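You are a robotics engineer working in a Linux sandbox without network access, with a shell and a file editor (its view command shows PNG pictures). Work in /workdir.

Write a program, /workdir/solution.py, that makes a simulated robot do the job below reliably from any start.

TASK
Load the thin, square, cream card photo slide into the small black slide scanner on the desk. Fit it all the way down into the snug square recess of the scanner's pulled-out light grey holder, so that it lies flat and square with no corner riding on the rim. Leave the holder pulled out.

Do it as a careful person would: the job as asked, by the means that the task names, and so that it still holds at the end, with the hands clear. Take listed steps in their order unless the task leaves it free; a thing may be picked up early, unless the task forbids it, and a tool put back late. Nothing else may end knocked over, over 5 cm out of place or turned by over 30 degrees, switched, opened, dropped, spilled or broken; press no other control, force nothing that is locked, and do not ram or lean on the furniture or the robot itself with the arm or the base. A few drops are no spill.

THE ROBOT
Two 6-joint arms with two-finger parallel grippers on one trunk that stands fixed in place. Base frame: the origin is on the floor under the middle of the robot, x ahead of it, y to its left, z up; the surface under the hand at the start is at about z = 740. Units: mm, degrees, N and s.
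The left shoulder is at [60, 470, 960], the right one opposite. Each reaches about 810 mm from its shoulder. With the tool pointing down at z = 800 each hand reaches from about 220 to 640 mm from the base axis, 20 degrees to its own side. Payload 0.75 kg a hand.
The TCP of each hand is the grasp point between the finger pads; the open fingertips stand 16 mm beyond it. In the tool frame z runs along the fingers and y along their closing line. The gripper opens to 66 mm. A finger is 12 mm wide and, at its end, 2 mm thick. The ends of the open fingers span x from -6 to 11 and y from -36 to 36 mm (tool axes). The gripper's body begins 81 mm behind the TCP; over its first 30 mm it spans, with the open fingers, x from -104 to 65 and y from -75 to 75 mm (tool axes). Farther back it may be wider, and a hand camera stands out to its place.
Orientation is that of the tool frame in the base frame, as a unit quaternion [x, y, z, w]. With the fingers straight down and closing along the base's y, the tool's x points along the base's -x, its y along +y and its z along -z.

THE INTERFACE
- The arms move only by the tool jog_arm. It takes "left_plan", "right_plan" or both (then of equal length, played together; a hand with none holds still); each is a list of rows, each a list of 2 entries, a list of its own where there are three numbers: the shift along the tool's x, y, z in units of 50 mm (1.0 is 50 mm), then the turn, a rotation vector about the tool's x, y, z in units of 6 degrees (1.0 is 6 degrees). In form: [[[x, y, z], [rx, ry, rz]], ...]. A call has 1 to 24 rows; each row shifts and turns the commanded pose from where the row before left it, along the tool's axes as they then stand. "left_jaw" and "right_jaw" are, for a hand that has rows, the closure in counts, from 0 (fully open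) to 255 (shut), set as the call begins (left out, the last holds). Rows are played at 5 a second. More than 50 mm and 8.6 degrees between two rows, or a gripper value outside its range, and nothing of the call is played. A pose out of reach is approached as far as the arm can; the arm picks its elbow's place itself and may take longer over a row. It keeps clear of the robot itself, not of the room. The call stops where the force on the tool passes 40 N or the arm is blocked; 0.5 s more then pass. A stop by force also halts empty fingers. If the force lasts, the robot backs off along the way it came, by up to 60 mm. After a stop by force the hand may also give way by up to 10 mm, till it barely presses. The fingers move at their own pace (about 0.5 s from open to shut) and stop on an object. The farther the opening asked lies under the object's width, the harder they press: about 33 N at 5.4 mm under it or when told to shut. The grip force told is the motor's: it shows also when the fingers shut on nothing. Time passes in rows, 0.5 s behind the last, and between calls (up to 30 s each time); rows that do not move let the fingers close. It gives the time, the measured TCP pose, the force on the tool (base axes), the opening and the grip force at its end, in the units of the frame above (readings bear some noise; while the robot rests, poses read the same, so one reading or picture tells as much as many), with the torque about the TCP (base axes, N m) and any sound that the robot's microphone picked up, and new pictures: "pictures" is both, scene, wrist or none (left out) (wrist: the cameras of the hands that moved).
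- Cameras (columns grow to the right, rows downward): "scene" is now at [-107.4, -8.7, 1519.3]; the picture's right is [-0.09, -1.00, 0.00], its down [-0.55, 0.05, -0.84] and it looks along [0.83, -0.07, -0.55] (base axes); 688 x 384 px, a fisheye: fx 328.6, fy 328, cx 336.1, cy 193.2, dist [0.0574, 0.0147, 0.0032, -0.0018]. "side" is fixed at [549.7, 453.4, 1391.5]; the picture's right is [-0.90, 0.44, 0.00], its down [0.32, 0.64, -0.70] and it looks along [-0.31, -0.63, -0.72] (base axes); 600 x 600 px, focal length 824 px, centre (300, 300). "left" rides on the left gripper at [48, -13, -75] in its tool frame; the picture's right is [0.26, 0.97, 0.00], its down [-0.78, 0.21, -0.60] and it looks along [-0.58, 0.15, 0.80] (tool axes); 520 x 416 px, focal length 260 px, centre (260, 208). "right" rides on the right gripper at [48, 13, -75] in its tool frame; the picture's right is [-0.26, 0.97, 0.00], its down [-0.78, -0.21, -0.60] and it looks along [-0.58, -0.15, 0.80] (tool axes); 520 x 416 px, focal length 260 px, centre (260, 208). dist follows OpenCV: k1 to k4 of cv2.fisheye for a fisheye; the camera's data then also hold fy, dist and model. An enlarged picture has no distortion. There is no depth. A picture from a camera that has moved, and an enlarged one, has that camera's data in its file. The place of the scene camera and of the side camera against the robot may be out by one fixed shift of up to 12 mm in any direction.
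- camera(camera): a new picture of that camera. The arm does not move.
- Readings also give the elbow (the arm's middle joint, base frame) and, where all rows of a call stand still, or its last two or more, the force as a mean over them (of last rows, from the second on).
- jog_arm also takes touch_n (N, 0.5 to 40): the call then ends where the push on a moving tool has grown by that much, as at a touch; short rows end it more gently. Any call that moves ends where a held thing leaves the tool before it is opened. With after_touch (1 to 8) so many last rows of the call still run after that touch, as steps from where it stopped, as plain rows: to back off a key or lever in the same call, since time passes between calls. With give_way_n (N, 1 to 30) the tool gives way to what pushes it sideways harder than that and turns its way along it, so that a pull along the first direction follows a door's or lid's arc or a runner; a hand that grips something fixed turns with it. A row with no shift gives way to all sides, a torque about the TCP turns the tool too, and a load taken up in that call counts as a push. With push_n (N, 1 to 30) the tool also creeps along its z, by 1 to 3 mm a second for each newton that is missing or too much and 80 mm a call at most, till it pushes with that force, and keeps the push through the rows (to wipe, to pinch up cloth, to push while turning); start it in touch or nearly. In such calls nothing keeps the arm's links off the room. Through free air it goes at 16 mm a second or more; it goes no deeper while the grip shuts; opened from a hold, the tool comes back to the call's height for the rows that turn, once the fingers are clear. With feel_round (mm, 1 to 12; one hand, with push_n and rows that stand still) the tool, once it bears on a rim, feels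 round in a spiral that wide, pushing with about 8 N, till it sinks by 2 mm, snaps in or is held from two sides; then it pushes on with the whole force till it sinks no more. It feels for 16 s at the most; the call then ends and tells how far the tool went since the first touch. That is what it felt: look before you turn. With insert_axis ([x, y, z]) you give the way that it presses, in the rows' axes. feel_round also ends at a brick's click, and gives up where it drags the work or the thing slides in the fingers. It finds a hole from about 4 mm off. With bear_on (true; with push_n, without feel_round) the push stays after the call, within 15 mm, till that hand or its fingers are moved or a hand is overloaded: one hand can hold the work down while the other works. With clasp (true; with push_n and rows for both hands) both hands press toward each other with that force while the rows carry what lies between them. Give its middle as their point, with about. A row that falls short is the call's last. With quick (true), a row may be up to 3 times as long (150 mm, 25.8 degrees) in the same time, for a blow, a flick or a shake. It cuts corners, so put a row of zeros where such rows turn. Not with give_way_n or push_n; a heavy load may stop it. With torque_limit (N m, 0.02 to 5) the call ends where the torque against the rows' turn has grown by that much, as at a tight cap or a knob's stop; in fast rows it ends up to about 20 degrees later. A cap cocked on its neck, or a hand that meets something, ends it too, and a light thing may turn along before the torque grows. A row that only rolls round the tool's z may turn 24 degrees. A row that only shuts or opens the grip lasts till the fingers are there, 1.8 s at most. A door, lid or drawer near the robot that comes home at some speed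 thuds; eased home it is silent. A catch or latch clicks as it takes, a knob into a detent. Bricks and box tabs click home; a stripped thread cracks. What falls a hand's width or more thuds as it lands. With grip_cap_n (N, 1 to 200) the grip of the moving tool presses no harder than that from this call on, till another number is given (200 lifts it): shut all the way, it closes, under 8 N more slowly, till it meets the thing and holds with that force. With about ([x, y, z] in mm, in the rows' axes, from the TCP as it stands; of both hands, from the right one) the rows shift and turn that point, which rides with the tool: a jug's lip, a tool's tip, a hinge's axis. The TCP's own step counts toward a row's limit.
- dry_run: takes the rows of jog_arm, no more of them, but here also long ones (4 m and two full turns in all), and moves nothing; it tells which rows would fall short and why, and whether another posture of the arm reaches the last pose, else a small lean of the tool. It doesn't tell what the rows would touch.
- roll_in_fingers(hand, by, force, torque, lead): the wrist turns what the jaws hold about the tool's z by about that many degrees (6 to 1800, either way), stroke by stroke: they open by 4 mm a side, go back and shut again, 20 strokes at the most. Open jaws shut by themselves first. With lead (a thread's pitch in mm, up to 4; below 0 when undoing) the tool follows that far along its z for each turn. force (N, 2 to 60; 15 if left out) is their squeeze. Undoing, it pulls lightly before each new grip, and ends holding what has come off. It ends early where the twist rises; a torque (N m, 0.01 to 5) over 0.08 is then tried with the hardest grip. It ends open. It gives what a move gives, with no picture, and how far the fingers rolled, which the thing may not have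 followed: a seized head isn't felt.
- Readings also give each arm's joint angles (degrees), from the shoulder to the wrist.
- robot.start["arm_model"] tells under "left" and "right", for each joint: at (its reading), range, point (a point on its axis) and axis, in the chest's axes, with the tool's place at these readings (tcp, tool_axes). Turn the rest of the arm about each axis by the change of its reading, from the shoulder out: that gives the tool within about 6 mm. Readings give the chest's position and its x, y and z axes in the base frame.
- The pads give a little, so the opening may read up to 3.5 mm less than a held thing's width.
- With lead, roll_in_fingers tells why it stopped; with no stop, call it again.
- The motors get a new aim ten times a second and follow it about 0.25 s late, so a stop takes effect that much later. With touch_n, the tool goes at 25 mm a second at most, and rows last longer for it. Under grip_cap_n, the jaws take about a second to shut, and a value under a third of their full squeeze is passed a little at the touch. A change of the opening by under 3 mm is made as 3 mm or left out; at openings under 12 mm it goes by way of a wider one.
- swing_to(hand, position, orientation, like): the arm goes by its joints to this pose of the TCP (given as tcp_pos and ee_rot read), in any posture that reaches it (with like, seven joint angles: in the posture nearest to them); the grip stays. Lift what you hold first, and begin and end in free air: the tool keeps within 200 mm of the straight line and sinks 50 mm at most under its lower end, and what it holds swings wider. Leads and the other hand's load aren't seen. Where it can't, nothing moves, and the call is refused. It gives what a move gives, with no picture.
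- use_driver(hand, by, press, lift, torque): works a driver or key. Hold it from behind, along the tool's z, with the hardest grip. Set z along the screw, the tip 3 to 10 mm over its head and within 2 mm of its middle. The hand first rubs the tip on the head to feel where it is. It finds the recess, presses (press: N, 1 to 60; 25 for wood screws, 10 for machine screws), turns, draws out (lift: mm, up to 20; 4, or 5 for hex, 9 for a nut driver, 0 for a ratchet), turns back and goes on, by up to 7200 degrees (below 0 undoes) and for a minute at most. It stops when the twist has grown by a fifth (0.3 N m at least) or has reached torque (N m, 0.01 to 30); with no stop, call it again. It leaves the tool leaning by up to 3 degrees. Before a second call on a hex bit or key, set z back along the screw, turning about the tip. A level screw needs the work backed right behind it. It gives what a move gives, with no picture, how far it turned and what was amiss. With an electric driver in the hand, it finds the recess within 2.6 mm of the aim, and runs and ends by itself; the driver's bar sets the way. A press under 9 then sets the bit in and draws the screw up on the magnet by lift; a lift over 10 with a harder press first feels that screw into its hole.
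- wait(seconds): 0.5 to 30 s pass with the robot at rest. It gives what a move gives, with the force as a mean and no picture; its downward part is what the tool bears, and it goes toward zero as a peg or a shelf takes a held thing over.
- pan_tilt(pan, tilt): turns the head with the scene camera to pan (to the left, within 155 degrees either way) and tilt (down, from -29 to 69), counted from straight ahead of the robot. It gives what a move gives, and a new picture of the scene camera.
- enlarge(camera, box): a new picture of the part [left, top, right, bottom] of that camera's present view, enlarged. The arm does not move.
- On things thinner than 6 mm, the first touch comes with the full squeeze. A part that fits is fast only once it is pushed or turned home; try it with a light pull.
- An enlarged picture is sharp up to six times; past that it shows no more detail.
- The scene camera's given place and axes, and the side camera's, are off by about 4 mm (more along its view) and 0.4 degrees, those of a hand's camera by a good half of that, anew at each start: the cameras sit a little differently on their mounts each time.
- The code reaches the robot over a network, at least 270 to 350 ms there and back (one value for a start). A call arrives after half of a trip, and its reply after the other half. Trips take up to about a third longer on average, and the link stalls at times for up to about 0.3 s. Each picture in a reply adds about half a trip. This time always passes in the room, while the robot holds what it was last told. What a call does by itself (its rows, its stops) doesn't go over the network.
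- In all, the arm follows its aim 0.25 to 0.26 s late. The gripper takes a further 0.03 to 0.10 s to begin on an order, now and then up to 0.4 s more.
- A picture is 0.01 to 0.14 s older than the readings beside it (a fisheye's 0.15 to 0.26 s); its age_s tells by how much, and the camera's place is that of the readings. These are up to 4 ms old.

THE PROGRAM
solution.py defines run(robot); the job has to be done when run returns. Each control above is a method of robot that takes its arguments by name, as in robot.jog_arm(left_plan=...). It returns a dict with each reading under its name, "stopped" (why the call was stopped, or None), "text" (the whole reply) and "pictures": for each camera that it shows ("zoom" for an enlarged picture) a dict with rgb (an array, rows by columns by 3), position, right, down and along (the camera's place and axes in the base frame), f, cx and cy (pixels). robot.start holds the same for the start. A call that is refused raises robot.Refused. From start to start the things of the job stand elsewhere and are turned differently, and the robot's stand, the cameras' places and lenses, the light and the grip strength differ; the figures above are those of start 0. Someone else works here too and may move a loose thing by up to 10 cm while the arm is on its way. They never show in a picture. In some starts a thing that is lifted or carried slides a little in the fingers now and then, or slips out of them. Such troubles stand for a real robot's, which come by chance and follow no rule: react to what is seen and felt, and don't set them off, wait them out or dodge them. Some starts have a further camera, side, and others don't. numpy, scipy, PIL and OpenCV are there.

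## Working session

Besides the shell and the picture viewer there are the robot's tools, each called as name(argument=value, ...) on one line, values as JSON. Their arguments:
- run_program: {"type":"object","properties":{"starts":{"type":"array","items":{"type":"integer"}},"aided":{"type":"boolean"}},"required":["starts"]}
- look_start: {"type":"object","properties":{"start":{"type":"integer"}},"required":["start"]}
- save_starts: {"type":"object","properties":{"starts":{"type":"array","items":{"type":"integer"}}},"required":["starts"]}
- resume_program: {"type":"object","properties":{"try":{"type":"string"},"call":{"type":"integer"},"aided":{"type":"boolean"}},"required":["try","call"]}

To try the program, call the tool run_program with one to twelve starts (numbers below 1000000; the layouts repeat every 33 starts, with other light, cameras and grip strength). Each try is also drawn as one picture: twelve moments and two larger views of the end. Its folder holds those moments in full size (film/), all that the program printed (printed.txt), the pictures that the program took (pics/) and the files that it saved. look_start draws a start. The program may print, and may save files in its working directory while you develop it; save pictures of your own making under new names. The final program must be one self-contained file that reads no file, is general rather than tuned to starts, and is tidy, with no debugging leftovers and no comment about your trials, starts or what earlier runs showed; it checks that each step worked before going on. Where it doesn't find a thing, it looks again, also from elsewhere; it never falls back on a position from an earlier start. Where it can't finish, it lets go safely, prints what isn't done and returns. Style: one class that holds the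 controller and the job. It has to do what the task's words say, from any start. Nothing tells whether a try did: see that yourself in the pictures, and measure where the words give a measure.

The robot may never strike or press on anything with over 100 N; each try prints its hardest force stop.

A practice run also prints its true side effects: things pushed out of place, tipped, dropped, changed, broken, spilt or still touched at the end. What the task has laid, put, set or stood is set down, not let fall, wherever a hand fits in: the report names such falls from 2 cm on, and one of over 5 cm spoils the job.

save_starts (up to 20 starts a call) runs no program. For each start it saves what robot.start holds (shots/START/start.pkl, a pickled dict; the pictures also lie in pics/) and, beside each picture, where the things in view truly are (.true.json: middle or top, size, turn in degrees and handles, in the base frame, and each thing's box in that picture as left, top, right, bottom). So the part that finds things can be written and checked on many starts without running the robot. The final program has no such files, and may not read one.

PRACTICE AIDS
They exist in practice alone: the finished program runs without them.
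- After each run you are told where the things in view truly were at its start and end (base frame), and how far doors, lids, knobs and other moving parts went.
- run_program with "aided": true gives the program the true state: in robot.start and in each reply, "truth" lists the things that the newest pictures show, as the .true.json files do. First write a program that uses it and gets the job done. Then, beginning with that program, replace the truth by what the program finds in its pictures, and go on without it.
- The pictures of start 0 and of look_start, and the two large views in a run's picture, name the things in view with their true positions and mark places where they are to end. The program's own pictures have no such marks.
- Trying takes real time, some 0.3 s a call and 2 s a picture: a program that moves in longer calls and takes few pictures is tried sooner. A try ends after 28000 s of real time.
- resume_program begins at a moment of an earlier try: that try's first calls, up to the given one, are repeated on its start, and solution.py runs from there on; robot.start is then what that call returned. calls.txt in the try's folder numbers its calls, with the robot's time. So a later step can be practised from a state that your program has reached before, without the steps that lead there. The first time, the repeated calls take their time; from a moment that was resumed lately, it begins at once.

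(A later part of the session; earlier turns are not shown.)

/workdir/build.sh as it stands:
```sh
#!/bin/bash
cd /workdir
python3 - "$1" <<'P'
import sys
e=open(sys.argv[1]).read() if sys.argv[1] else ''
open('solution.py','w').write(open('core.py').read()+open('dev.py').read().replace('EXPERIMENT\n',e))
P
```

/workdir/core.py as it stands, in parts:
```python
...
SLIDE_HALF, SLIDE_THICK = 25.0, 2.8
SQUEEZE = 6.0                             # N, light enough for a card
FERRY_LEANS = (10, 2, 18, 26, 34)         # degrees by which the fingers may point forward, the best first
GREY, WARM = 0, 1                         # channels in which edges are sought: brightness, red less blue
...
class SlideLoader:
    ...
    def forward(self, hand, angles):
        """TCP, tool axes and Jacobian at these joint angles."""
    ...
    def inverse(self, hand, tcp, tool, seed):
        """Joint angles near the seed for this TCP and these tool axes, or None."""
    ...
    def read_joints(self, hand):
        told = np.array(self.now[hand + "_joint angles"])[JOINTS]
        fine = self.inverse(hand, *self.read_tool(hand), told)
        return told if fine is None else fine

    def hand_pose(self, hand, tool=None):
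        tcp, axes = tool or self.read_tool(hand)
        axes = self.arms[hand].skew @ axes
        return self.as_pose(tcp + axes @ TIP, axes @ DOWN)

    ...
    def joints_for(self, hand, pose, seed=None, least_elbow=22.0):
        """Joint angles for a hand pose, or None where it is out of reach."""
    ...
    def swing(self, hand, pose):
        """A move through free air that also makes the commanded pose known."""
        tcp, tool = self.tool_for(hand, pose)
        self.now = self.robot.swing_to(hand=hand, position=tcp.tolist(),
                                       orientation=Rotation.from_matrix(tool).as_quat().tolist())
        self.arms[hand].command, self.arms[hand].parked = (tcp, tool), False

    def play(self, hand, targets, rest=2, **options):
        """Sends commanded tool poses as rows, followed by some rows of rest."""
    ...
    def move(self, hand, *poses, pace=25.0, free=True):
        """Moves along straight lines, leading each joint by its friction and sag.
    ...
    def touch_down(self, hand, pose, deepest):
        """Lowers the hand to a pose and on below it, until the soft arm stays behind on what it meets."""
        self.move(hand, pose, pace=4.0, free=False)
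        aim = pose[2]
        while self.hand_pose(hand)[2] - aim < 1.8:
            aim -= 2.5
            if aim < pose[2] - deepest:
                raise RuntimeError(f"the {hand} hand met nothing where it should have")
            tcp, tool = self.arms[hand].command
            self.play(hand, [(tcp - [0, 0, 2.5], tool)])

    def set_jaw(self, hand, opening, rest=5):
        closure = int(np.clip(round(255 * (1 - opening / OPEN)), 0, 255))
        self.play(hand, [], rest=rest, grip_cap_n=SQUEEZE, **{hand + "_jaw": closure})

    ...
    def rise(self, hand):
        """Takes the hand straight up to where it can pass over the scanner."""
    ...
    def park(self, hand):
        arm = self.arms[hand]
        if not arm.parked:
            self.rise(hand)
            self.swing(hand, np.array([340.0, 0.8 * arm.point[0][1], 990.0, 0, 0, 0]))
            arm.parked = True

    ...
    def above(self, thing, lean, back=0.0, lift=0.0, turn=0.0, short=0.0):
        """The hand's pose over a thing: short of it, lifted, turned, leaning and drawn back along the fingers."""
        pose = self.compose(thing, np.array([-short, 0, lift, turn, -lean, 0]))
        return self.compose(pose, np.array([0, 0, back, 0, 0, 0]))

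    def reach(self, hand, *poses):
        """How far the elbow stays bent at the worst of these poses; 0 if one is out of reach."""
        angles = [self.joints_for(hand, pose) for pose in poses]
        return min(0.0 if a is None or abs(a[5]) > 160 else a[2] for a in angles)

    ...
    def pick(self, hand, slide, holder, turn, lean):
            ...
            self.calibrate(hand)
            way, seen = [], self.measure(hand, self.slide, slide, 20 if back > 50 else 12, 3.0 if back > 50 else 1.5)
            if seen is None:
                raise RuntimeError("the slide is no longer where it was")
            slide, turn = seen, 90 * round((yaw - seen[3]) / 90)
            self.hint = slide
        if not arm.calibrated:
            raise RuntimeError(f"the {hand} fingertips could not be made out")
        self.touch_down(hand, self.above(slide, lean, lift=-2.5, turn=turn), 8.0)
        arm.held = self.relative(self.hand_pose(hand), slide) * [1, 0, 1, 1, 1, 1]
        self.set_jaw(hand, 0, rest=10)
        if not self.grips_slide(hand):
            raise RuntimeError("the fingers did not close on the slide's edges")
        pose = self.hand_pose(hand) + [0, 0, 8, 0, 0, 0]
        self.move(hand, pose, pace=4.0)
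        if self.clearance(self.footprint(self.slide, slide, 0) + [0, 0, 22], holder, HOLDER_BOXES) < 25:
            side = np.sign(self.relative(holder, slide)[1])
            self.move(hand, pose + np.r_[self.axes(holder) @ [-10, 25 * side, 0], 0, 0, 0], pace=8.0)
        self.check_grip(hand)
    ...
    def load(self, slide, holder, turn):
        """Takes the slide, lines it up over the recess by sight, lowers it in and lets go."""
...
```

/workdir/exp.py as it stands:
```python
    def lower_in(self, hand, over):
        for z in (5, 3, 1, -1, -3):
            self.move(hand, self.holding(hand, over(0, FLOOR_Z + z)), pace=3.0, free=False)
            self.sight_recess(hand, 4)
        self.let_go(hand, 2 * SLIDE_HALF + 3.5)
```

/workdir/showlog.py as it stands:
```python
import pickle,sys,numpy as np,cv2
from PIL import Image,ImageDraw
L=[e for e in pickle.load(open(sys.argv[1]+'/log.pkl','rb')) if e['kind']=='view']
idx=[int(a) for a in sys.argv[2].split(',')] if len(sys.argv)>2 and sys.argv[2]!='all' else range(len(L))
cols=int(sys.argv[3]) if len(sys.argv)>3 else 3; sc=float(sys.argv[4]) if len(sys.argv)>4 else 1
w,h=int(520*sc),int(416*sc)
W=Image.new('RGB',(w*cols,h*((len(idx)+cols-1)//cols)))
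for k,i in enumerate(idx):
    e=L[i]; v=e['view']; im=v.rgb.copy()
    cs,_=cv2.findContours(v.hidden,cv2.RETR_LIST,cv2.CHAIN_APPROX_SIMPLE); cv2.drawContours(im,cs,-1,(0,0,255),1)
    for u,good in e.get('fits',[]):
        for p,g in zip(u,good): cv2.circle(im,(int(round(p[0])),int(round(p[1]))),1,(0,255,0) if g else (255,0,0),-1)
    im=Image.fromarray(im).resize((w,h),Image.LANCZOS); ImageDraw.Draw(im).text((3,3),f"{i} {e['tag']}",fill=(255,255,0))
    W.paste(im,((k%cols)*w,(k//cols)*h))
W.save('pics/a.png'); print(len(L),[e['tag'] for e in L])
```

View /workdir/pics/a.png

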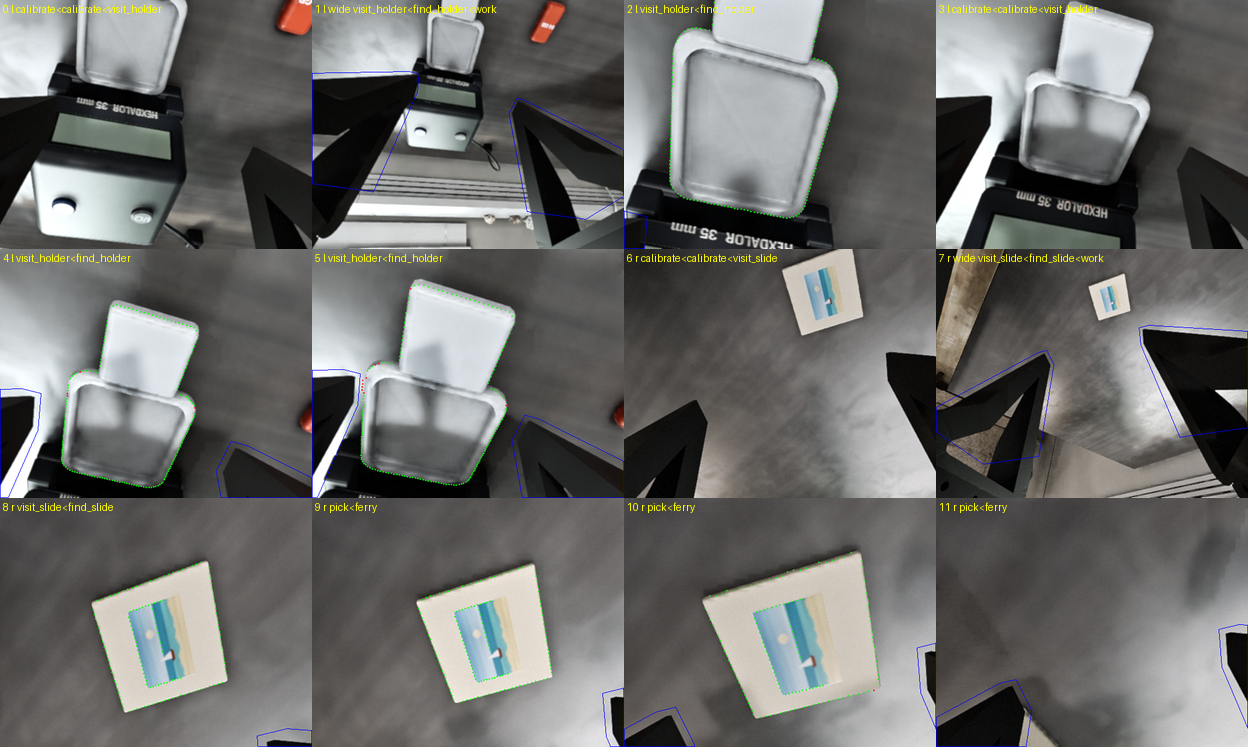

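```bash
cd /workdir && python3 - <<'P'
s=open('core.py').read()
s=s.replace("SQUEEZE = 6.0                             # N, light enough for a card\n",
"PINCH = 48.6                              # the opening asked for to hold the slide lightly\nGRIP_CAP = 14.0                           # N\n")
s=s.replace("grip_cap_n=SQUEEZE","grip_cap_n=GRIP_CAP")
s=s.replace("self.set_jaw(hand, 0, rest=10)","self.set_jaw(hand, PINCH)")
s=s.replace("self.touch_down(hand, self.above(slide, lean, lift=-2.5, turn=turn), 8.0)","self.touch_down(hand, self.above(slide, lean, lift=-2.0, turn=turn), 8.0)")
s=s.replace('''        while self.hand_pose(hand)[2] - aim < 1.8:
            aim -= 2.5
''','''        while self.hand_pose(hand)[2] - aim < 1.4:
            aim -= 1.5
''').replace("self.play(hand, [(tcp - [0, 0, 2.5], tool)])","self.play(hand, [(tcp - [0, 0, 1.5], tool)])")
open('core.py','w').write(s)
P
./build.sh exp.py
```

```text
(no output)
```

run_program(starts=[0], aided=true)

```text
start 0: the program ran to its end; ended at 92 s after 56 calls; force stops 0; side effects: none; picture: runs/011_start0/film.png
truly, at the start (base frame, mm): beach slide middle [343.0, -118.0, 741.0], turned 150.0 degrees; slide scanner holder well top [480.0, 100.0, 762.0], turned -90.0 degrees; slide scanner power button middle [570.0, 130.0, 851.0], slid to -0.0 (shut 0.0, open 3.0); slide scanner scan button middle [570.0, 70.0, 851.0], slid to -0.0 (shut 0.0, open 3.0); slide scanner holder middle [462.0, 100.0, 764.0], slid to 85.0 (shut 0.0, open 85.0); wireless memory key middle [430.0, 218.0, 747.0], turned -90.0 degrees; slide scanner middle [575.0, 100.0, 795.0], turned -90.0 degrees
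truly, at the end (base frame, mm): beach slide middle [481.0, 100.0, 765.0], turned -180.0 degrees; slide scanner holder well top [480.0, 100.0, 762.0], turned -90.0 degrees; slide scanner holder middle [462.0, 100.0, 764.0], slid to 85.0 (shut 0.0, open 85.0); slide scanner middle [575.0, 100.0, 795.0], turned -90.0 degrees; slide scanner scan button middle [570.0, 70.0, 851.0], slid to -0.0 (shut 0.0, open 3.0); slide scanner power button middle [570.0, 130.0, 851.0], slid to -0.0 (shut 0.0, open 3.0); wireless memory key middle [430.0, 218.0, 747.0], turned -90.0 degrees; slide scanner cord middle [711.0, 191.0, 784.0]
truly, parts that move: slide scanner power button slides from 0 (shut) to 3 (open) mm: -0 at the start, -0 to -0 on the way, -0 at the end; slide scanner scan button slides from 0 (shut) to 3 (open) mm: -0 at the start, -0 to -0 on the way, -0 at the end; slide scanner holder slides from 0 (shut) to 85 (open) mm: 85 at the start, 85 to 85 on the way, 85 at the end
the left hand was stopped: stopped in row 3 (left hand): the held thing left the tool; the commanded pose is now the measured one
~~~~~~~~~~~^^^^^^^^^^^^^^^^^^^^^^^^^^
  File "solution.py", line 205, in play
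    raise RuntimeError(f"the {hand} hand was stopped: {self.now['stopped']}")
RuntimeError: the left hand was stopped: stopped in row 3 (left hand): the held thing left the tool; the commanded pose is now the measured one
```

```bash
cd /workdir && cat runs/011_start0/trace.txt | cut -c1-240 | tail -n +30 | grep -v '^ *File\|^ *~\|^    [a-z]' | head -90
```

```text
  30.5 move r [ 336.2 -101.9  785.5  -25.5  -10.     0. ] err [-1.4  0.6  0.9 -0.4 -0.1  0.1] elbow 95
  30.5  [10] locate slide [ 341.6 -104.6  743.4  -25.1    0.4   -0.1] d[-1.7  0.7 -0.6  0.4  0.4 -0.1] seen 1.00 sup 0.99 1.00 hand [ -8.5  -0.4  42.1  -0.8 -10.6   0.1] skew [1.2 3.8]
  33.1 move r [ 339.4 -103.5  756.4  -25.1  -10.     0. ] err [ 0.7 -0.9 -0.9  0.2  0.  -0.2] elbow 95
  33.1  [11] locate slide [ 340.9 -105.2  743.5  -24.6   -0.     0. ] d[-1.  -0.5  0.   0.5 -0.   0. ] seen 1.00 sup 1.00 1.00 hand [ -2.    0.3  11.8  -0.2 -10.   -0.3] skew [1.2 3.8]
  35.9 move r [ 340.9 -105.2  741.5  -24.6  -10.     0. ] err [ 0.5  1.6  1.6  0.4 -0.1 -0. ] elbow 95
  35.9 touch [ 0.5  1.6  1.6  0.4 -0.1 -0. ] [-0.1, 2.5, 8.6]
  38.5 jaw 48.6 49.5 6.3 ([344.0, -116.0, 742.0], 150.0, 0, [740.0, 743.0])
  40.4 move r [ 342.2 -102.5  750.9  -24.2  -10.1    0.3] err [-0.8 -1.5 -0.3 -0.2  0.1 -0.2] elbow 95
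  40.4  [12] locate slide [ 340.6 -104.2  751.2  -24.2   -0.2   -0.1] d[ 0.  -0.4  0.4  0.6 -0.3 -0.2] seen 0.83 sup 0.96 1.00 hand [-0.3  0.4 -0.8 -0.3 -9.9  0.2]
  44.0 move r [384.8  -5.  764.7   2.5  -9.9   0.2] err [-1.9  0.  -3.1 -0.3  0.1 -0.1] elbow 64
  44.0  [13] locate slide [382.2  -5.5 763.2   1.5   0.8  -0.3] d[-0.5 -0.   0.6 -0.9  0.8 -0.2] seen 0.83 sup 0.94 0.90 hand [  0.2   0.4  -1.4   0.6 -10.6   0.4]
  46.6 move r [385.3  -5.  747.1   3.4 -10.6   0.4] err [ 0.   1.3  1.4  0.2 -0.1 -0. ] elbow 64
  52.4 touch [ 0.3  1.2 -3.6  0.5 -0.1 -0. ] [2.66, 5.42, 5.9]
  54.4 jaw 66.0 65.1 0.0 ([389.0, -17.0, 741.0], 180.0, 0, [740.0, 743.0])
  56.7 move r [385.6  -2.2 765.7   4.1 -10.8   0.7] err [ 0.  -0.8 -2.9  0.6  0.2 -0.1] elbow 64
  56.7 plan_grasp left ([12], 46) (0, 12)
  62.1 swing r [ 340.  -375.9  990.     0.     0.     0. ] 
  64.3 swing l [362.7  -6.5 900.    2.8  -8.    0. ] 
  64.3  [14] spot slide left ['0.89 [381.5 -20.7 744.3   1. ]']
  64.3  [14] spot holder left ['0.66 [471.   98.8 762.6   0.9]']
  64.3  [15] locate slide [381.8 -20.7 742.9   1.1   1.1   0. ] d[ 0.3 -0.  -1.4  0.1 -0.1  0.1] seen 1.00 sup 1.00 1.00 hand [-22.8  17.6 149.2   1.7  -8.6   0.7] skew [ 4. -2.]
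  64.3 plan_grasp left ([12], 38) (0, 12)
  67.8 move l [365.4 -21.1 833.4   1.1 -12.   -0. ] err [ 3.   2.  -2.   0.1 -0.1  0.2] elbow 58
  67.8  [16] locate slide [384.6 -20.5 742.9   1.4  -0.1  -0.1] d[-0.5  0.2 -0.4  0.4 -0.1 -0.1] seen 1.00 sup 0.97 1.00 hand [-15.9   1.4  88.3  -0.2 -12.1   0.3] skew [ 4.1 -2. ]
  70.3 move l [375.1 -20.6 784.1   1.4 -12.    0. ] err [-1.5 -0.3 -0.  -0.1  0.1  0.3] elbow 58
  70.3  [17] locate slide [384.8 -20.  743.    1.7  -0.1   0.3] d[ 0.4  0.3  0.1  0.3 -0.1  0.3] seen 1.00 sup 0.98 0.98 hand [-10.9  -0.3  40.9  -0.4 -11.8   0. ] skew [ 3.8 -1.9]
  72.8 move l [381.4 -20.4 755.8   1.7 -12.    0. ] err [-0.1 -0.3  0.3  0.1  0.1 -0.1] elbow 57
  72.8  [18] locate slide [385.5 -20.6 742.9   1.8  -0.1   0.3] d[ 0.7 -0.3 -0.   0.1 -0.1  0.3] seen 1.00 sup 1.00 0.69 hand [ -3.5   0.3  13.   -0.  -11.9  -0.4] skew [ 3.5 -1.8]
  75.6 move l [385.4 -20.7 740.9   1.8 -12.    0. ] err [ 1.6 -1.6  1.   0.1 -0.2 -0.4] elbow 55
  77.0 touch [ 1.9 -2.   0.9  0.1 -0.2 -0.4] [-11.65, 18.11, 6.84]
  79.5 jaw 48.6 49.8 3.8 ([389.0, -19.0, 742.0], 179.0, 0, [740.0, 743.0])
  81.3 move l [388.3 -23.5 749.9   1.9 -12.4  -0.6] err [-1.9  2.  -6.5 -0.3  0.6  0.7] elbow 55
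  81.3  [19] locate slide [383.2 -21.7 745.    1.2   0.7   0.5] d[-1.8  0.   0.4 -0.2  0.4  0. ] seen 0.84 sup 1.00 0.94 hand [  3.7  -0.1  -1.4   0.4 -12.6  -0.4]
  85.8 move l [438.9  97.3 780.6   3.2 -12.6  -0.4] err [ 0.8 -2.1  4.   0.  -0.2 -0.6] elbow 82
  85.8  [20] locate slide [436.3  95.  784.9   3.   -2.6  -0.9] d[-0.   0.1 -1.2  0.4 -2.3 -0.3] seen 0.84 sup 1.00 1.00 hand [  3.7  -0.2  -0.4  -0.  -10.3  -0.1]
  85.8  [20] locate holder [481.3 100.  763.1   3.1   0.    0.1] d[ 1.1  0.6 -0.   0.4  0.   0.1] seen 0.49 sup 0.88 0.00 hand [-41.5  -2.7  21.6   0.1 -13.   -1. ] skew [ 4.  -0.9]
  85.8 OFF [-45.2  -2.5  21.8  -0.1  -2.7  -0.9] F [13.79, -15.34, -6.79] ([439.0, 98.0, 782.0], -180.0, 3, [779.0, 785.0])
  88.9 move l [485.   99.9 775.7   3.1 -10.3  -0.1] err [ 0.8  0.3 -0.4 -0.  -0.1 -0.2] elbow 68
  88.9  [21] locate slide [482.5 100.2 775.4   3.3  -0.5  -0.4] d[ 0.1  0.  -0.3  0.2 -0.3 -0.2] seen 0.84 sup 1.00 1.00 hand [  3.6  -0.3  -0.1  -0.2 -10.    0.1]
  88.9  [21] locate holder [478.4  96.8 763.4   2.9  -0.    0. ] d[-3.  -3.1  0.3 -0.3 -0.   0. ] seen 0.22 sup 0.95 0.00 hand [  7.9   2.9  11.8   0.3 -10.5  -0.3] skew [ 3.9 -0.9]
  88.9 OFF [ 4.3  3.2 11.9  0.4 -0.5 -0.4] F [-15.5, 12.66, 2.74] ([484.0, 103.0, 773.0], -179.0, 0, [772.0, 775.0])
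  91.5 STOP/SOUND stopped in row 3 (left hand): the held thing left the tool; the commanded pose is now the measured one ['stopped in row 3 (left hand): the held thing left the tool; the commanded pose is now the measured one']
  91.5 TROUBLE the left hand was stopped: stopped in row 3 (left hand): the held thing left the tool; the commanded pose is now the measured one ([481.0, 100.0, 765.0], -180.0, 0, [763.0, 766.0])
  91.5 Traceback (most recent call last):
RuntimeError: the left hand was stopped: stopped in row 3 (left hand): the held thing left the tool; the commanded pose is now the measured one
```

View /workdir/runs/011_start0/film.png

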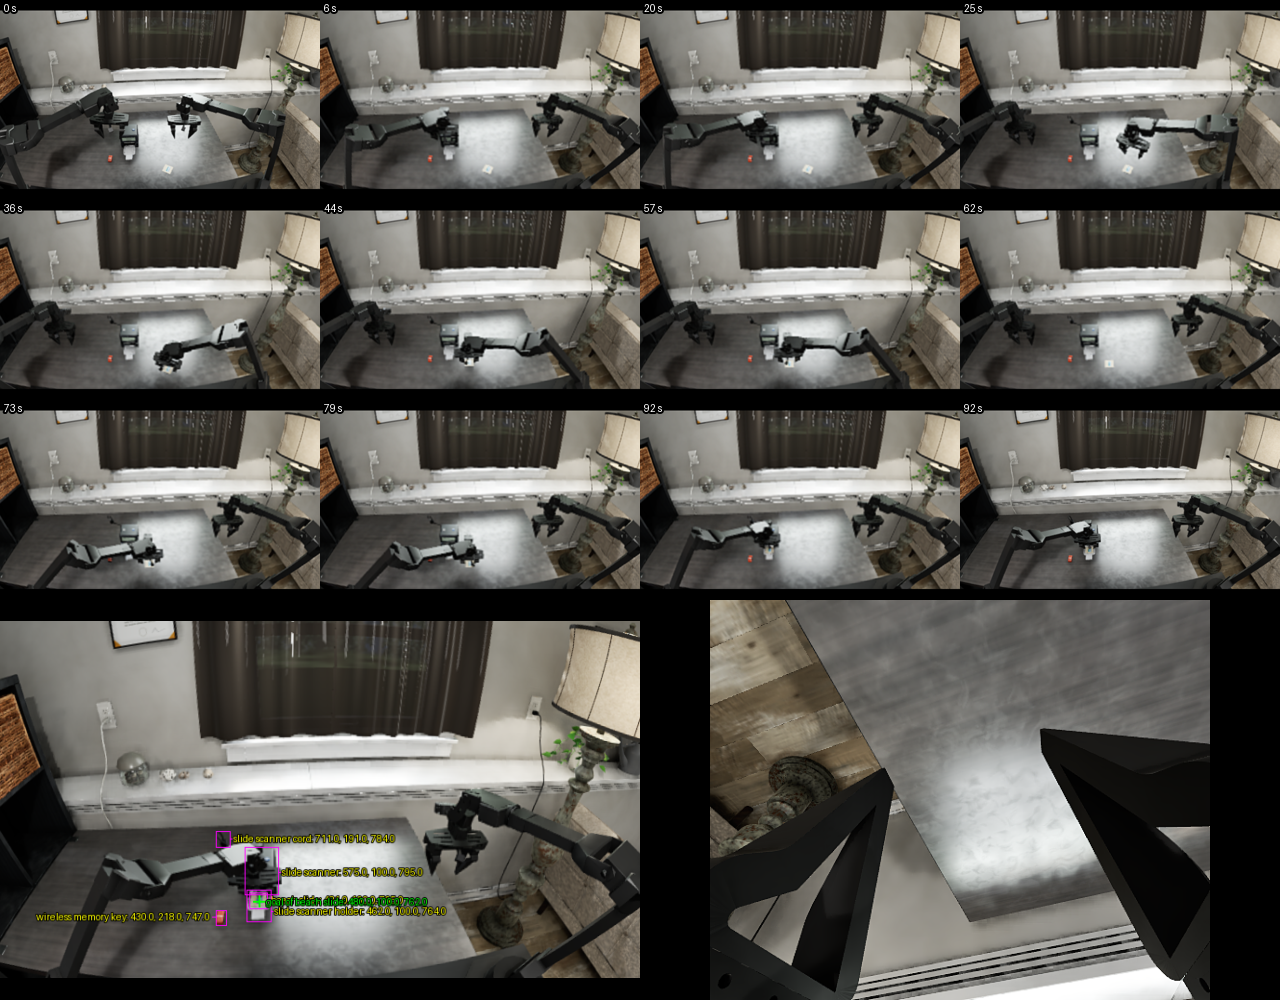

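```bash
cd /workdir && python3 showlog.py runs/011_start0 19,20,21 3 0.9 >/dev/null; ls runs/011_start0 runs/011_start0/film; python3 -c "
import json
for t in json.load(open('shots/0/pics/000_scene.true.json')): print(t)
" 2>/dev/null | cut -c1-420 || ls shots/0 shots/0/pics
```

```text
runs/011_start0:
calls.txt
film
film.png
log.pkl
pics
printed.txt
solution.py
trace.txt

runs/011_start0/film:
00_0s.png
01_6s.png
02_20s.png
03_25s.png
04_36s.png
05_44s.png
06_57s.png
07_62s.png
08_73s.png
09_79s.png
10_92s.png
11_92s.png
time_s
things
```

View /workdir/pics/a.png

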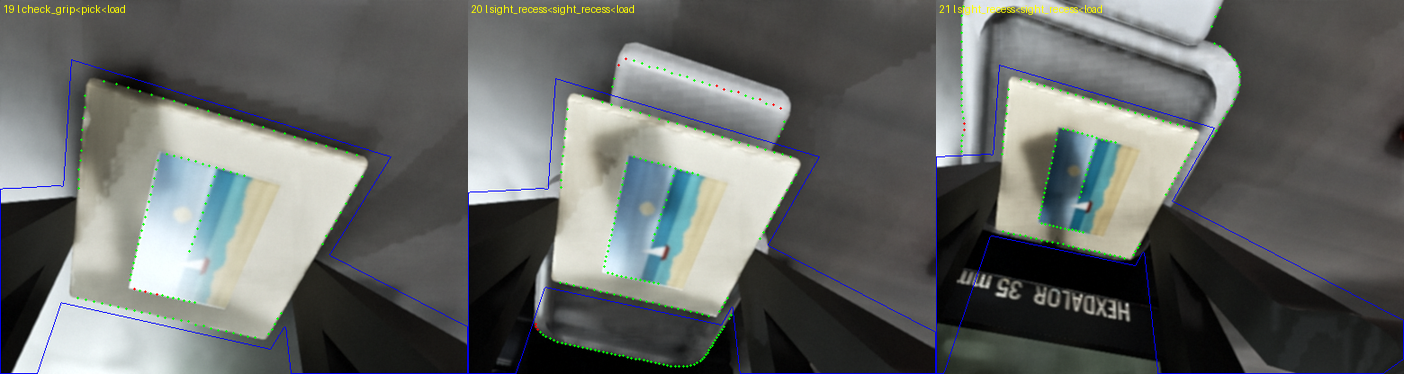

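```bash
cd /workdir && python3 -c "
import json,pickle
for t in json.load(open('shots/0/pics/000_scene.true.json'))['things']: print(t)
L=pickle.load(open('runs/011_start0/log.pkl','rb'))
for e in L[18:]:
    print([ {k:v for k,v in t.items() if k not in('box','name')} for t in e['truth'] if t['name']=='beach slide'])
" | cut -c1-520; python3 - <<'P'
from PIL import Image
im=Image.open('/workdir/runs/011_start0/film/11_92s.png'); print(im.size)
P
```

```text
{'name': 'beach slide', 'centre': [343.0, -118.0, 741.0], 'size': [50.0, 50.0, 3.0], 'yaw': 150.0, 'tilt': 0, 'foot_top_z': [740.0, 743.0], 'box': [348, 331, 374, 352]}
{'name': 'slide scanner holder well', 'top': [480.0, 100.0, 762.0], 'size': [58.0, 64.0], 'yaw': -90.0}
{'name': 'slide scanner power button', 'centre': [570.0, 130.0, 851.0], 'handles': [[570.0, 130.0, 855.0]], 'moves': 'slides', 'axis': [0.0, 0.0, -1.0], 'now': -0.0, 'shut_open': [0.0, 3.0]}
{'name': 'slide scanner scan button', 'centre': [570.0, 70.0, 851.0], 'handles': [[570.0, 70.0, 855.0]], 'moves': 'slides', 'axis': [0.0, 0.0, -1.0], 'now': -0.0, 'shut_open': [0.0, 3.0]}
{'name': 'slide scanner holder', 'centre': [462.0, 100.0, 764.0], 'handles': [[417.0, 100.0, 766.0]], 'moves': 'slides', 'axis': [-1.0, 0.0, 0.0], 'now': 85.0, 'shut_open': [0.0, 85.0], 'box': [265, 289, 291, 323]}
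{'name': 'wireless memory key', 'centre': [430.0, 218.0, 747.0], 'size': [24.0, 46.0, 14.0], 'yaw': -90.0, 'tilt': 0, 'foot_top_z': [740.0, 754.0], 'box': [232, 311, 243, 327]}
{'name': 'slide scanner', 'centre': [575.0, 100.0, 795.0], 'size': [110.0, 110.0, 110.0], 'yaw': -90.0, 'tilt': 0, 'foot_top_z': [740.0, 850.0], 'box': [257, 243, 299, 296]}
[{'centre': [389.0, -17.0, 741.0], 'size': [50.0, 50.0, 3.0], 'yaw': 180.0, 'tilt': 0, 'foot_top_z': [740.0, 743.0]}]
[{'centre': [387.0, -17.0, 743.0], 'size': [50.0, 50.0, 3.0], 'yaw': 179.0, 'tilt': 1, 'foot_top_z': [741.0, 745.0]}]
[{'centre': [439.0, 98.0, 782.0], 'size': [50.0, 50.0, 3.0], 'yaw': -180.0, 'tilt': 3, 'foot_top_z': [779.0, 785.0]}]
[{'centre': [484.0, 103.0, 773.0], 'size': [50.0, 50.0, 3.0], 'yaw': -179.0, 'tilt': 0, 'foot_top_z': [772.0, 775.0]}]
(640, 400)
```

```bash
cd /workdir && tail -14 runs/011_start0/calls.txt; cat > solution.py <<'P'
import numpy as np
Z=[[0,0,0],[0,0,0]]
def run(robot):
    def show(tag,r):
        t=[(t['centre'],t['tilt'],t['foot_top_z'],t['size']) for t in r.get('truth',[]) if t['name']=='beach slide']
        print(tag,r['left_grip_width'],r['left_gripper_force'],r['stopped'],t,[l for l in r['text'].split('\n') if not l.startswith(('left','right','chest','head','clock'))])
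    show('start',robot.start)
    for cap in (8,10,12,15,20,26,34,200):
        r=robot.jog_arm(left_plan=[Z]*8,left_jaw=255,grip_cap_n=cap,pictures='wrist'); show(cap,r)
    r=robot.jog_arm(left_plan=[Z]*8,left_jaw=0); show('open',r)
    r=robot.jog_arm(left_plan=[[[0,0,-0.3],[0,0,0]]]*6,pictures='wrist'); show('up',r)
P
```

```text
43 70.3 s jog_arm
44 70.6 s enlarge
45 72.8 s jog_arm
46 73.2 s enlarge
47 75.6 s jog_arm
48 77.0 s jog_arm
49 79.5 s jog_arm
50 81.3 s jog_arm
51 81.6 s enlarge
52 85.8 s jog_arm
53 86.1 s enlarge
54 88.9 s jog_arm
55 89.2 s enlarge
56 91.5 s jog_arm
```

resume_program(try="011_start0", call=51, aided=true)

```text
start 0: the program ran to its end; ended at 108 s after 10 calls; force stops 0; side effects: none; picture: runs/012_start0/film.png
truly, at the start (base frame, mm): beach slide middle [343.0, -118.0, 741.0], turned 150.0 degrees; slide scanner holder well top [480.0, 100.0, 762.0], turned -90.0 degrees; slide scanner power button middle [570.0, 130.0, 851.0], slid to -0.0 (shut 0.0, open 3.0); slide scanner scan button middle [570.0, 70.0, 851.0], slid to -0.0 (shut 0.0, open 3.0); slide scanner holder middle [462.0, 100.0, 764.0], slid to 85.0 (shut 0.0, open 85.0); wireless memory key middle [430.0, 218.0, 747.0], turned -90.0 degrees; slide scanner middle [575.0, 100.0, 795.0], turned -90.0 degrees
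truly, at the end (base frame, mm): beach slide middle [388.0, -19.0, 741.0], turned 179.0 degrees; slide scanner holder well top [480.0, 100.0, 762.0], turned -90.0 degrees; slide scanner holder middle [462.0, 100.0, 764.0], slid to 85.0 (shut 0.0, open 85.0); slide scanner scan button middle [570.0, 70.0, 851.0], slid to -0.0 (shut 0.0, open 3.0); slide scanner middle [575.0, 100.0, 795.0], turned -90.0 degrees; slide scanner power button middle [570.0, 130.0, 851.0], slid to -0.0 (shut 0.0, open 3.0); wireless memory key middle [430.0, 218.0, 747.0], turned -90.0 degrees; slide scanner cord middle [711.0, 191.0, 784.0]
truly, parts that move: slide scanner power button slides from 0 (shut) to 3 (open) mm: -0 at the start, -0 to -0 on the way, -0 at the end; slide scanner scan button slides from 0 (shut) to 3 (open) mm: -0 at the start, -0 to -0 on the way, -0 at the end; slide scanner holder slides from 0 (shut) to 85 (open) mm: 85 at the start, 85 to 85 on the way, 85 at the end
start 49.8 4.3 None [([387.0, -17.0, 743.0], 1, [741.0, 745.0], [50.0, 50.0, 3.0])] ['2.01 times; it has an f, cx and cy of its own']
8 49.5 9.0 None [([387.0, -17.0, 745.0], 1, [743.0, 747.0], [50.0, 50.0, 3.0])] []
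10 49.5 9.0 None [([388.0, -18.0, 747.0], 1, [745.0, 749.0], [50.0, 50.0, 3.0])] []
12 49.5 10.6 None [([388.0, -18.0, 748.0], 1, [746.0, 749.0], [50.0, 50.0, 3.0])] []
15 49.2 12.7 None [([388.0, -18.0, 748.0], 1, [746.0, 750.0], [50.0, 50.0, 3.0])] []
20 49.2 19.3 None [([388.0, -19.0, 749.0], 0, [747.0, 751.0], [50.0, 50.0, 3.0])] []
26 48.9 26.2 None [([388.0, -19.0, 748.0], 0, [747.0, 750.0], [50.0, 50.0, 3.0])] []
34 48.9 32.9 None [([388.0, -18.0, 749.0], 0, [748.0, 751.0], [50.0, 50.0, 3.0])] []
200 48.9 32.8 None [([388.0, -19.0, 750.0], 0, [749.0, 752.0], [50.0, 50.0, 3.0])] []
open 65.7 0.0 None [([388.0, -19.0, 741.0], 0, [740.0, 743.0], [50.0, 50.0, 3.0])] []
up 65.7 0.0 None [([388.0, -19.0, 741.0], 0, [740.0, 743.0], [50.0, 50.0, 3.0])] []
```

```bash
cd /workdir && cat > solution.py <<'P'
import numpy as np
Z=[[0,0,0],[0,0,0]]
def run(robot):
    def show(tag,r):
        print(tag,r['clock'],r['left_tcp_pos'],r['left_joint angles'],r['left_grip_width'])
    show('start',robot.start)
    for k in range(2): show('wait',robot.wait(seconds=2))
    for k in range(3): show('rows',robot.jog_arm(left_plan=[Z]*8))
    for k in range(2): show('jaw',robot.jog_arm(left_plan=[Z]*8,left_jaw=255,grip_cap_n=12))
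    for k in range(2): show('wait',robot.wait(seconds=4))
    for k in range(2): show('rows',robot.jog_arm(left_plan=[Z]*20))
P
```

```text
(no output)
```

resume_program(try="011_start0", call=51, aided=true)

```text
start 0: the program ran to its end; ended at 119 s after 11 calls; force stops 0; side effects: slide is still touched; picture: runs/013_start0/film.png
truly, at the start (base frame, mm): beach slide middle [343.0, -118.0, 741.0], turned 150.0 degrees; slide scanner holder well top [480.0, 100.0, 762.0], turned -90.0 degrees; slide scanner power button middle [570.0, 130.0, 851.0], slid to -0.0 (shut 0.0, open 3.0); slide scanner scan button middle [570.0, 70.0, 851.0], slid to -0.0 (shut 0.0, open 3.0); slide scanner holder middle [462.0, 100.0, 764.0], slid to 85.0 (shut 0.0, open 85.0); wireless memory key middle [430.0, 218.0, 747.0], turned -90.0 degrees; slide scanner middle [575.0, 100.0, 795.0], turned -90.0 degrees
truly, at the end (base frame, mm): beach slide middle [390.0, -21.0, 756.0], turned 179.0 degrees; slide scanner holder well top [480.0, 100.0, 762.0], turned -90.0 degrees; slide scanner holder middle [462.0, 100.0, 764.0], slid to 85.0 (shut 0.0, open 85.0); slide scanner scan button middle [570.0, 70.0, 851.0], slid to -0.0 (shut 0.0, open 3.0); slide scanner middle [575.0, 100.0, 795.0], turned -90.0 degrees; wireless memory key middle [430.0, 218.0, 747.0], turned -90.0 degrees; slide scanner power button middle [570.0, 130.0, 851.0], slid to -0.0 (shut 0.0, open 3.0); slide scanner cord middle [711.0, 191.0, 784.0]
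truly, parts that move: slide scanner power button slides from 0 (shut) to 3 (open) mm: -0 at the start, -0 to -0 on the way, -0 at the end; slide scanner scan button slides from 0 (shut) to 3 (open) mm: -0 at the start, -0 to -0 on the way, -0 at the end; slide scanner holder slides from 0 (shut) to 85 (open) mm: 85 at the start, 85 to 85 on the way, 85 at the end
start 81.6 [387.1, -21.4, 760.1] [58.7, 57.6, 0.0, 54.7, -8.0, 60.1, 64.0] 49.8
wait 84.6 [387.3, -22.1, 761.4] [58.7, 57.5, 0.0, 54.7, -8.0, 60.1, 64.0] 49.8
wait 87.4 [387.2, -22.3, 762.3] [58.7, 57.4, 0.0, 54.6, -8.0, 60.1, 64.0] 49.8
rows 89.9 [387.6, -22.6, 763.4] [58.7, 57.3, 0.0, 54.6, -8.0, 60.1, 64.0] 49.8
rows 92.3 [388.2, -22.9, 764.2] [58.7, 57.2, 0.0, 54.6, -8.0, 60.1, 64.0] 49.8
rows 94.7 [388.0, -23.0, 765.1] [58.7, 57.2, 0.0, 54.6, -8.0, 60.1, 64.0] 49.8
jaw 97.4 [388.0, -23.3, 765.4] [58.7, 57.1, 0.0, 54.7, -8.0, 59.9, 64.0] 49.5
jaw 99.8 [388.0, -23.3, 765.7] [58.7, 57.0, 0.0, 54.8, -8.0, 59.9, 64.0] 49.5
wait 104.6 [388.2, -23.5, 768.9] [58.7, 56.8, 0.0, 54.5, -7.9, 60.5, 64.0] 49.5
wait 109.4 [388.8, -24.4, 770.6] [58.7, 56.8, 0.0, 54.3, -7.9, 60.5, 64.0] 49.5
rows 114.3 [389.2, -25.1, 772.0] [58.7, 56.7, 0.0, 54.2, -7.9, 60.6, 64.0] 49.5
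rows 119.1 [389.6, -25.3, 773.0] [58.7, 56.6, 0.0, 54.2, -7.9, 60.6, 64.0] 49.5
```

```bash
cd /workdir && cat > exp_id.py <<'P'
    def work(self):
        data = []
        for hand, heading in (("right", 35), ("left", -15)):
            arm = self.arms[hand]
            lead0 = arm.lead.copy()
            for r in (300, 400, 480, 540, 590):
                way = np.array([np.cos(np.radians(heading)), np.sin(np.radians(heading)), 0])
                side = np.cross([0, 0, 1], way)
                p = np.r_[arm.point[0][:2] + r * way[:2], 830, 0, -15, 0]
                if not self.reach(hand, p - [0, 0, 45, 0, 0, 0]): continue
                self.rise(hand); self.swing(hand, p)
                for d in ([0, 0, -35], [0, 0, 20], [0, 0, -8], -20 * way + 20 * side, 20 * way - 20 * side, [0, 0, 25], -15 * way - [0, 0, 15]):
                    p = p + np.r_[d, 0, 0, 0]
                    q0 = self.read_joints(hand)
                    self.move(hand, p, pace=8.0, free=False)
                    q = self.read_joints(hand)
                    data.append(dict(hand=hand, r=r, q0=q0, q=q, cmd=self.inverse(hand, *arm.command, q), want=self.joints_for(hand, p), J=self.forward(hand, q)[2], t=self.now['clock']))
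            self.park(hand)
        pickle.dump(data, open('id.pkl', 'wb'))
P
./build.sh exp_id.py
```

```text
(no output)
```

run_program(starts=[0,12,13], aided=true)

```text
start 0: the program ran to its end; ended at 188 s after 92 calls; force stops 0; side effects: none; picture: runs/014_start0/film.png
truly, at the start (base frame, mm): beach slide middle [343.0, -118.0, 741.0], turned 150.0 degrees; slide scanner holder well top [480.0, 100.0, 762.0], turned -90.0 degrees; slide scanner power button middle [570.0, 130.0, 851.0], slid to -0.0 (shut 0.0, open 3.0); slide scanner scan button middle [570.0, 70.0, 851.0], slid to -0.0 (shut 0.0, open 3.0); slide scanner holder middle [462.0, 100.0, 764.0], slid to 85.0 (shut 0.0, open 85.0); wireless memory key middle [430.0, 218.0, 747.0], turned -90.0 degrees; slide scanner middle [575.0, 100.0, 795.0], turned -90.0 degrees
truly, at the end (base frame, mm): beach slide middle [343.0, -118.0, 741.0], turned 150.0 degrees; slide scanner holder well top [480.0, 100.0, 762.0], turned -90.0 degrees; wireless memory key middle [430.0, 218.0, 747.0], turned -90.0 degrees; slide scanner power button middle [570.0, 130.0, 851.0], slid to -0.0 (shut 0.0, open 3.0); slide scanner holder middle [462.0, 100.0, 764.0], slid to 85.0 (shut 0.0, open 85.0); slide scanner scan button middle [570.0, 70.0, 851.0], slid to -0.0 (shut 0.0, open 3.0); slide scanner middle [575.0, 100.0, 795.0], turned -90.0 degrees
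truly, parts that move: slide scanner power button slides from 0 (shut) to 3 (open) mm: -0 at the start, -0 to -0 on the way, -0 at the end; slide scanner scan button slides from 0 (shut) to 3 (open) mm: -0 at the start, -0 to -0 on the way, -0 at the end; slide scanner holder slides from 0 (shut) to 85 (open) mm: 85 at the start, 85 to 85 on the way, 85 at the end

start 12: the program ran to its end; ended at 192 s after 92 calls; force stops 0; side effects: none; picture: runs/014_start12/film.png
truly, at the start (base frame, mm): beach slide middle [264.0, -21.0, 741.0], turned 119.0 degrees; slide scanner holder well top [430.0, 50.0, 762.0], turned -90.0 degrees; slide scanner power button middle [520.0, 80.0, 851.0], slid to -0.0 (shut 0.0, open 3.0); slide scanner scan button middle [520.0, 20.0, 851.0], slid to -0.0 (shut 0.0, open 3.0); slide scanner holder middle [412.0, 50.0, 764.0], slid to 85.0 (shut 0.0, open 85.0); slide scanner middle [525.0, 50.0, 795.0], turned -90.0 degrees; wireless memory key middle [250.0, 250.0, 747.0], turned -90.0 degrees; slide scanner cord middle [661.0, 141.0, 784.0]; slide scanner plug middle [720.0, 200.0, 753.0], turned -90.0 degrees
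truly, at the end (base frame, mm): beach slide middle [264.0, -21.0, 741.0], turned 119.0 degrees; slide scanner holder well top [430.0, 50.0, 762.0], turned -90.0 degrees; wireless memory key middle [250.0, 250.0, 747.0], turned -90.0 degrees; slide scanner power button middle [520.0, 80.0, 851.0], slid to -0.0 (shut 0.0, open 3.0); slide scanner holder middle [412.0, 50.0, 764.0], slid to 85.0 (shut 0.0, open 85.0); slide scanner middle [525.0, 50.0, 795.0], turned -90.0 degrees; slide scanner scan button middle [520.0, 20.0, 851.0], slid to -0.0 (shut 0.0, open 3.0); slide scanner cord middle [661.0, 141.0, 784.0]
truly, parts that move: slide scanner power button slides from 0 (shut) to 3 (open) mm: -0 at the start, -0 to -0 on the way, -0 at the end; slide scanner scan button slides from 0 (shut) to 3 (open) mm: -0 at the start, -0 to -0 on the way, -0 at the end; slide scanner holder slides from 0 (shut) to 85 (open) mm: 85 at the start, 85 to 85 on the way, 85 at the end

start 13: the program ran to its end; ended at 194 s after 92 calls; force stops 0; side effects: none; picture: runs/014_start13/film.png
truly, at the start (base frame, mm): beach slide middle [473.0, -81.0, 741.0], turned -167.0 degrees; slide scanner holder well top [480.0, 100.0, 762.0], turned -90.0 degrees; slide scanner holder middle [462.0, 100.0, 764.0], slid to 85.0 (shut 0.0, open 85.0); slide scanner power button middle [570.0, 130.0, 851.0], slid to -0.0 (shut 0.0, open 3.0); slide scanner scan button middle [570.0, 70.0, 851.0], slid to -0.0 (shut 0.0, open 3.0); slide scanner middle [575.0, 100.0, 795.0], turned -90.0 degrees; wireless memory key middle [596.0, 300.0, 747.0], turned -90.0 degrees; slide scanner cord middle [711.0, 192.0, 784.0]
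truly, at the end (base frame, mm): beach slide middle [473.0, -81.0, 741.0], turned -167.0 degrees; slide scanner holder well top [480.0, 100.0, 762.0], turned -90.0 degrees; wireless memory key middle [596.0, 300.0, 747.0], turned -90.0 degrees; slide scanner power button middle [570.0, 130.0, 851.0], slid to -0.0 (shut 0.0, open 3.0); slide scanner holder middle [462.0, 100.0, 764.0], slid to 85.0 (shut 0.0, open 85.0); slide scanner scan button middle [570.0, 70.0, 851.0], slid to -0.0 (shut 0.0, open 3.0); slide scanner middle [575.0, 100.0, 795.0], turned -90.0 degrees
truly, parts that move: slide scanner holder slides from 0 (shut) to 85 (open) mm: 85 at the start, 85 to 85 on the way, 85 at the end; slide scanner power button slides from 0 (shut) to 3 (open) mm: -0 at the start, -0 to -0 on the way, -0 at the end; slide scanner scan button slides from 0 (shut) to 3 (open) mm: -0 at the start, -0 to -0 on the way, -0 at the end
```

```bash
cd /workdir && cat > an_id.py <<'P'
import pickle,numpy as np,matplotlib
matplotlib.use('Agg'); import matplotlib.pyplot as plt
fig,ax=plt.subplots(2,3,figsize=(13,8)); ax=ax.ravel()
for s,c in ((0,'r'),(12,'g'),(13,'b')):
    D=pickle.load(open(f'runs/014_start{s}/id.pkl','rb'))
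    for d in D:
        for j in range(6):
            dq=d['q'][j]-d['q0'][j]
            if abs(dq)>0.3:
                x=abs(d['J'][2,j]) if j in (1,2,4) else d['r']
                ax[j].plot(x+np.random.randn()*2,(d['cmd']-d['q'])[j],('^' if dq>0 else 'v'),color=c,mfc=c if d['hand']=='left' else 'none',ms=5)
for j in range(6): ax[j].set_title(f'joint {j}'); ax[j].grid()
plt.tight_layout(); plt.savefig('pics/a.png',dpi=85)
P
python3 an_id.py
```

```text
Traceback (most recent call last):
  File "/workdir/an_id.py", line 1, in <module>
    import pickle,numpy as np,matplotlib
ModuleNotFoundError: No module named 'matplotlib'
```

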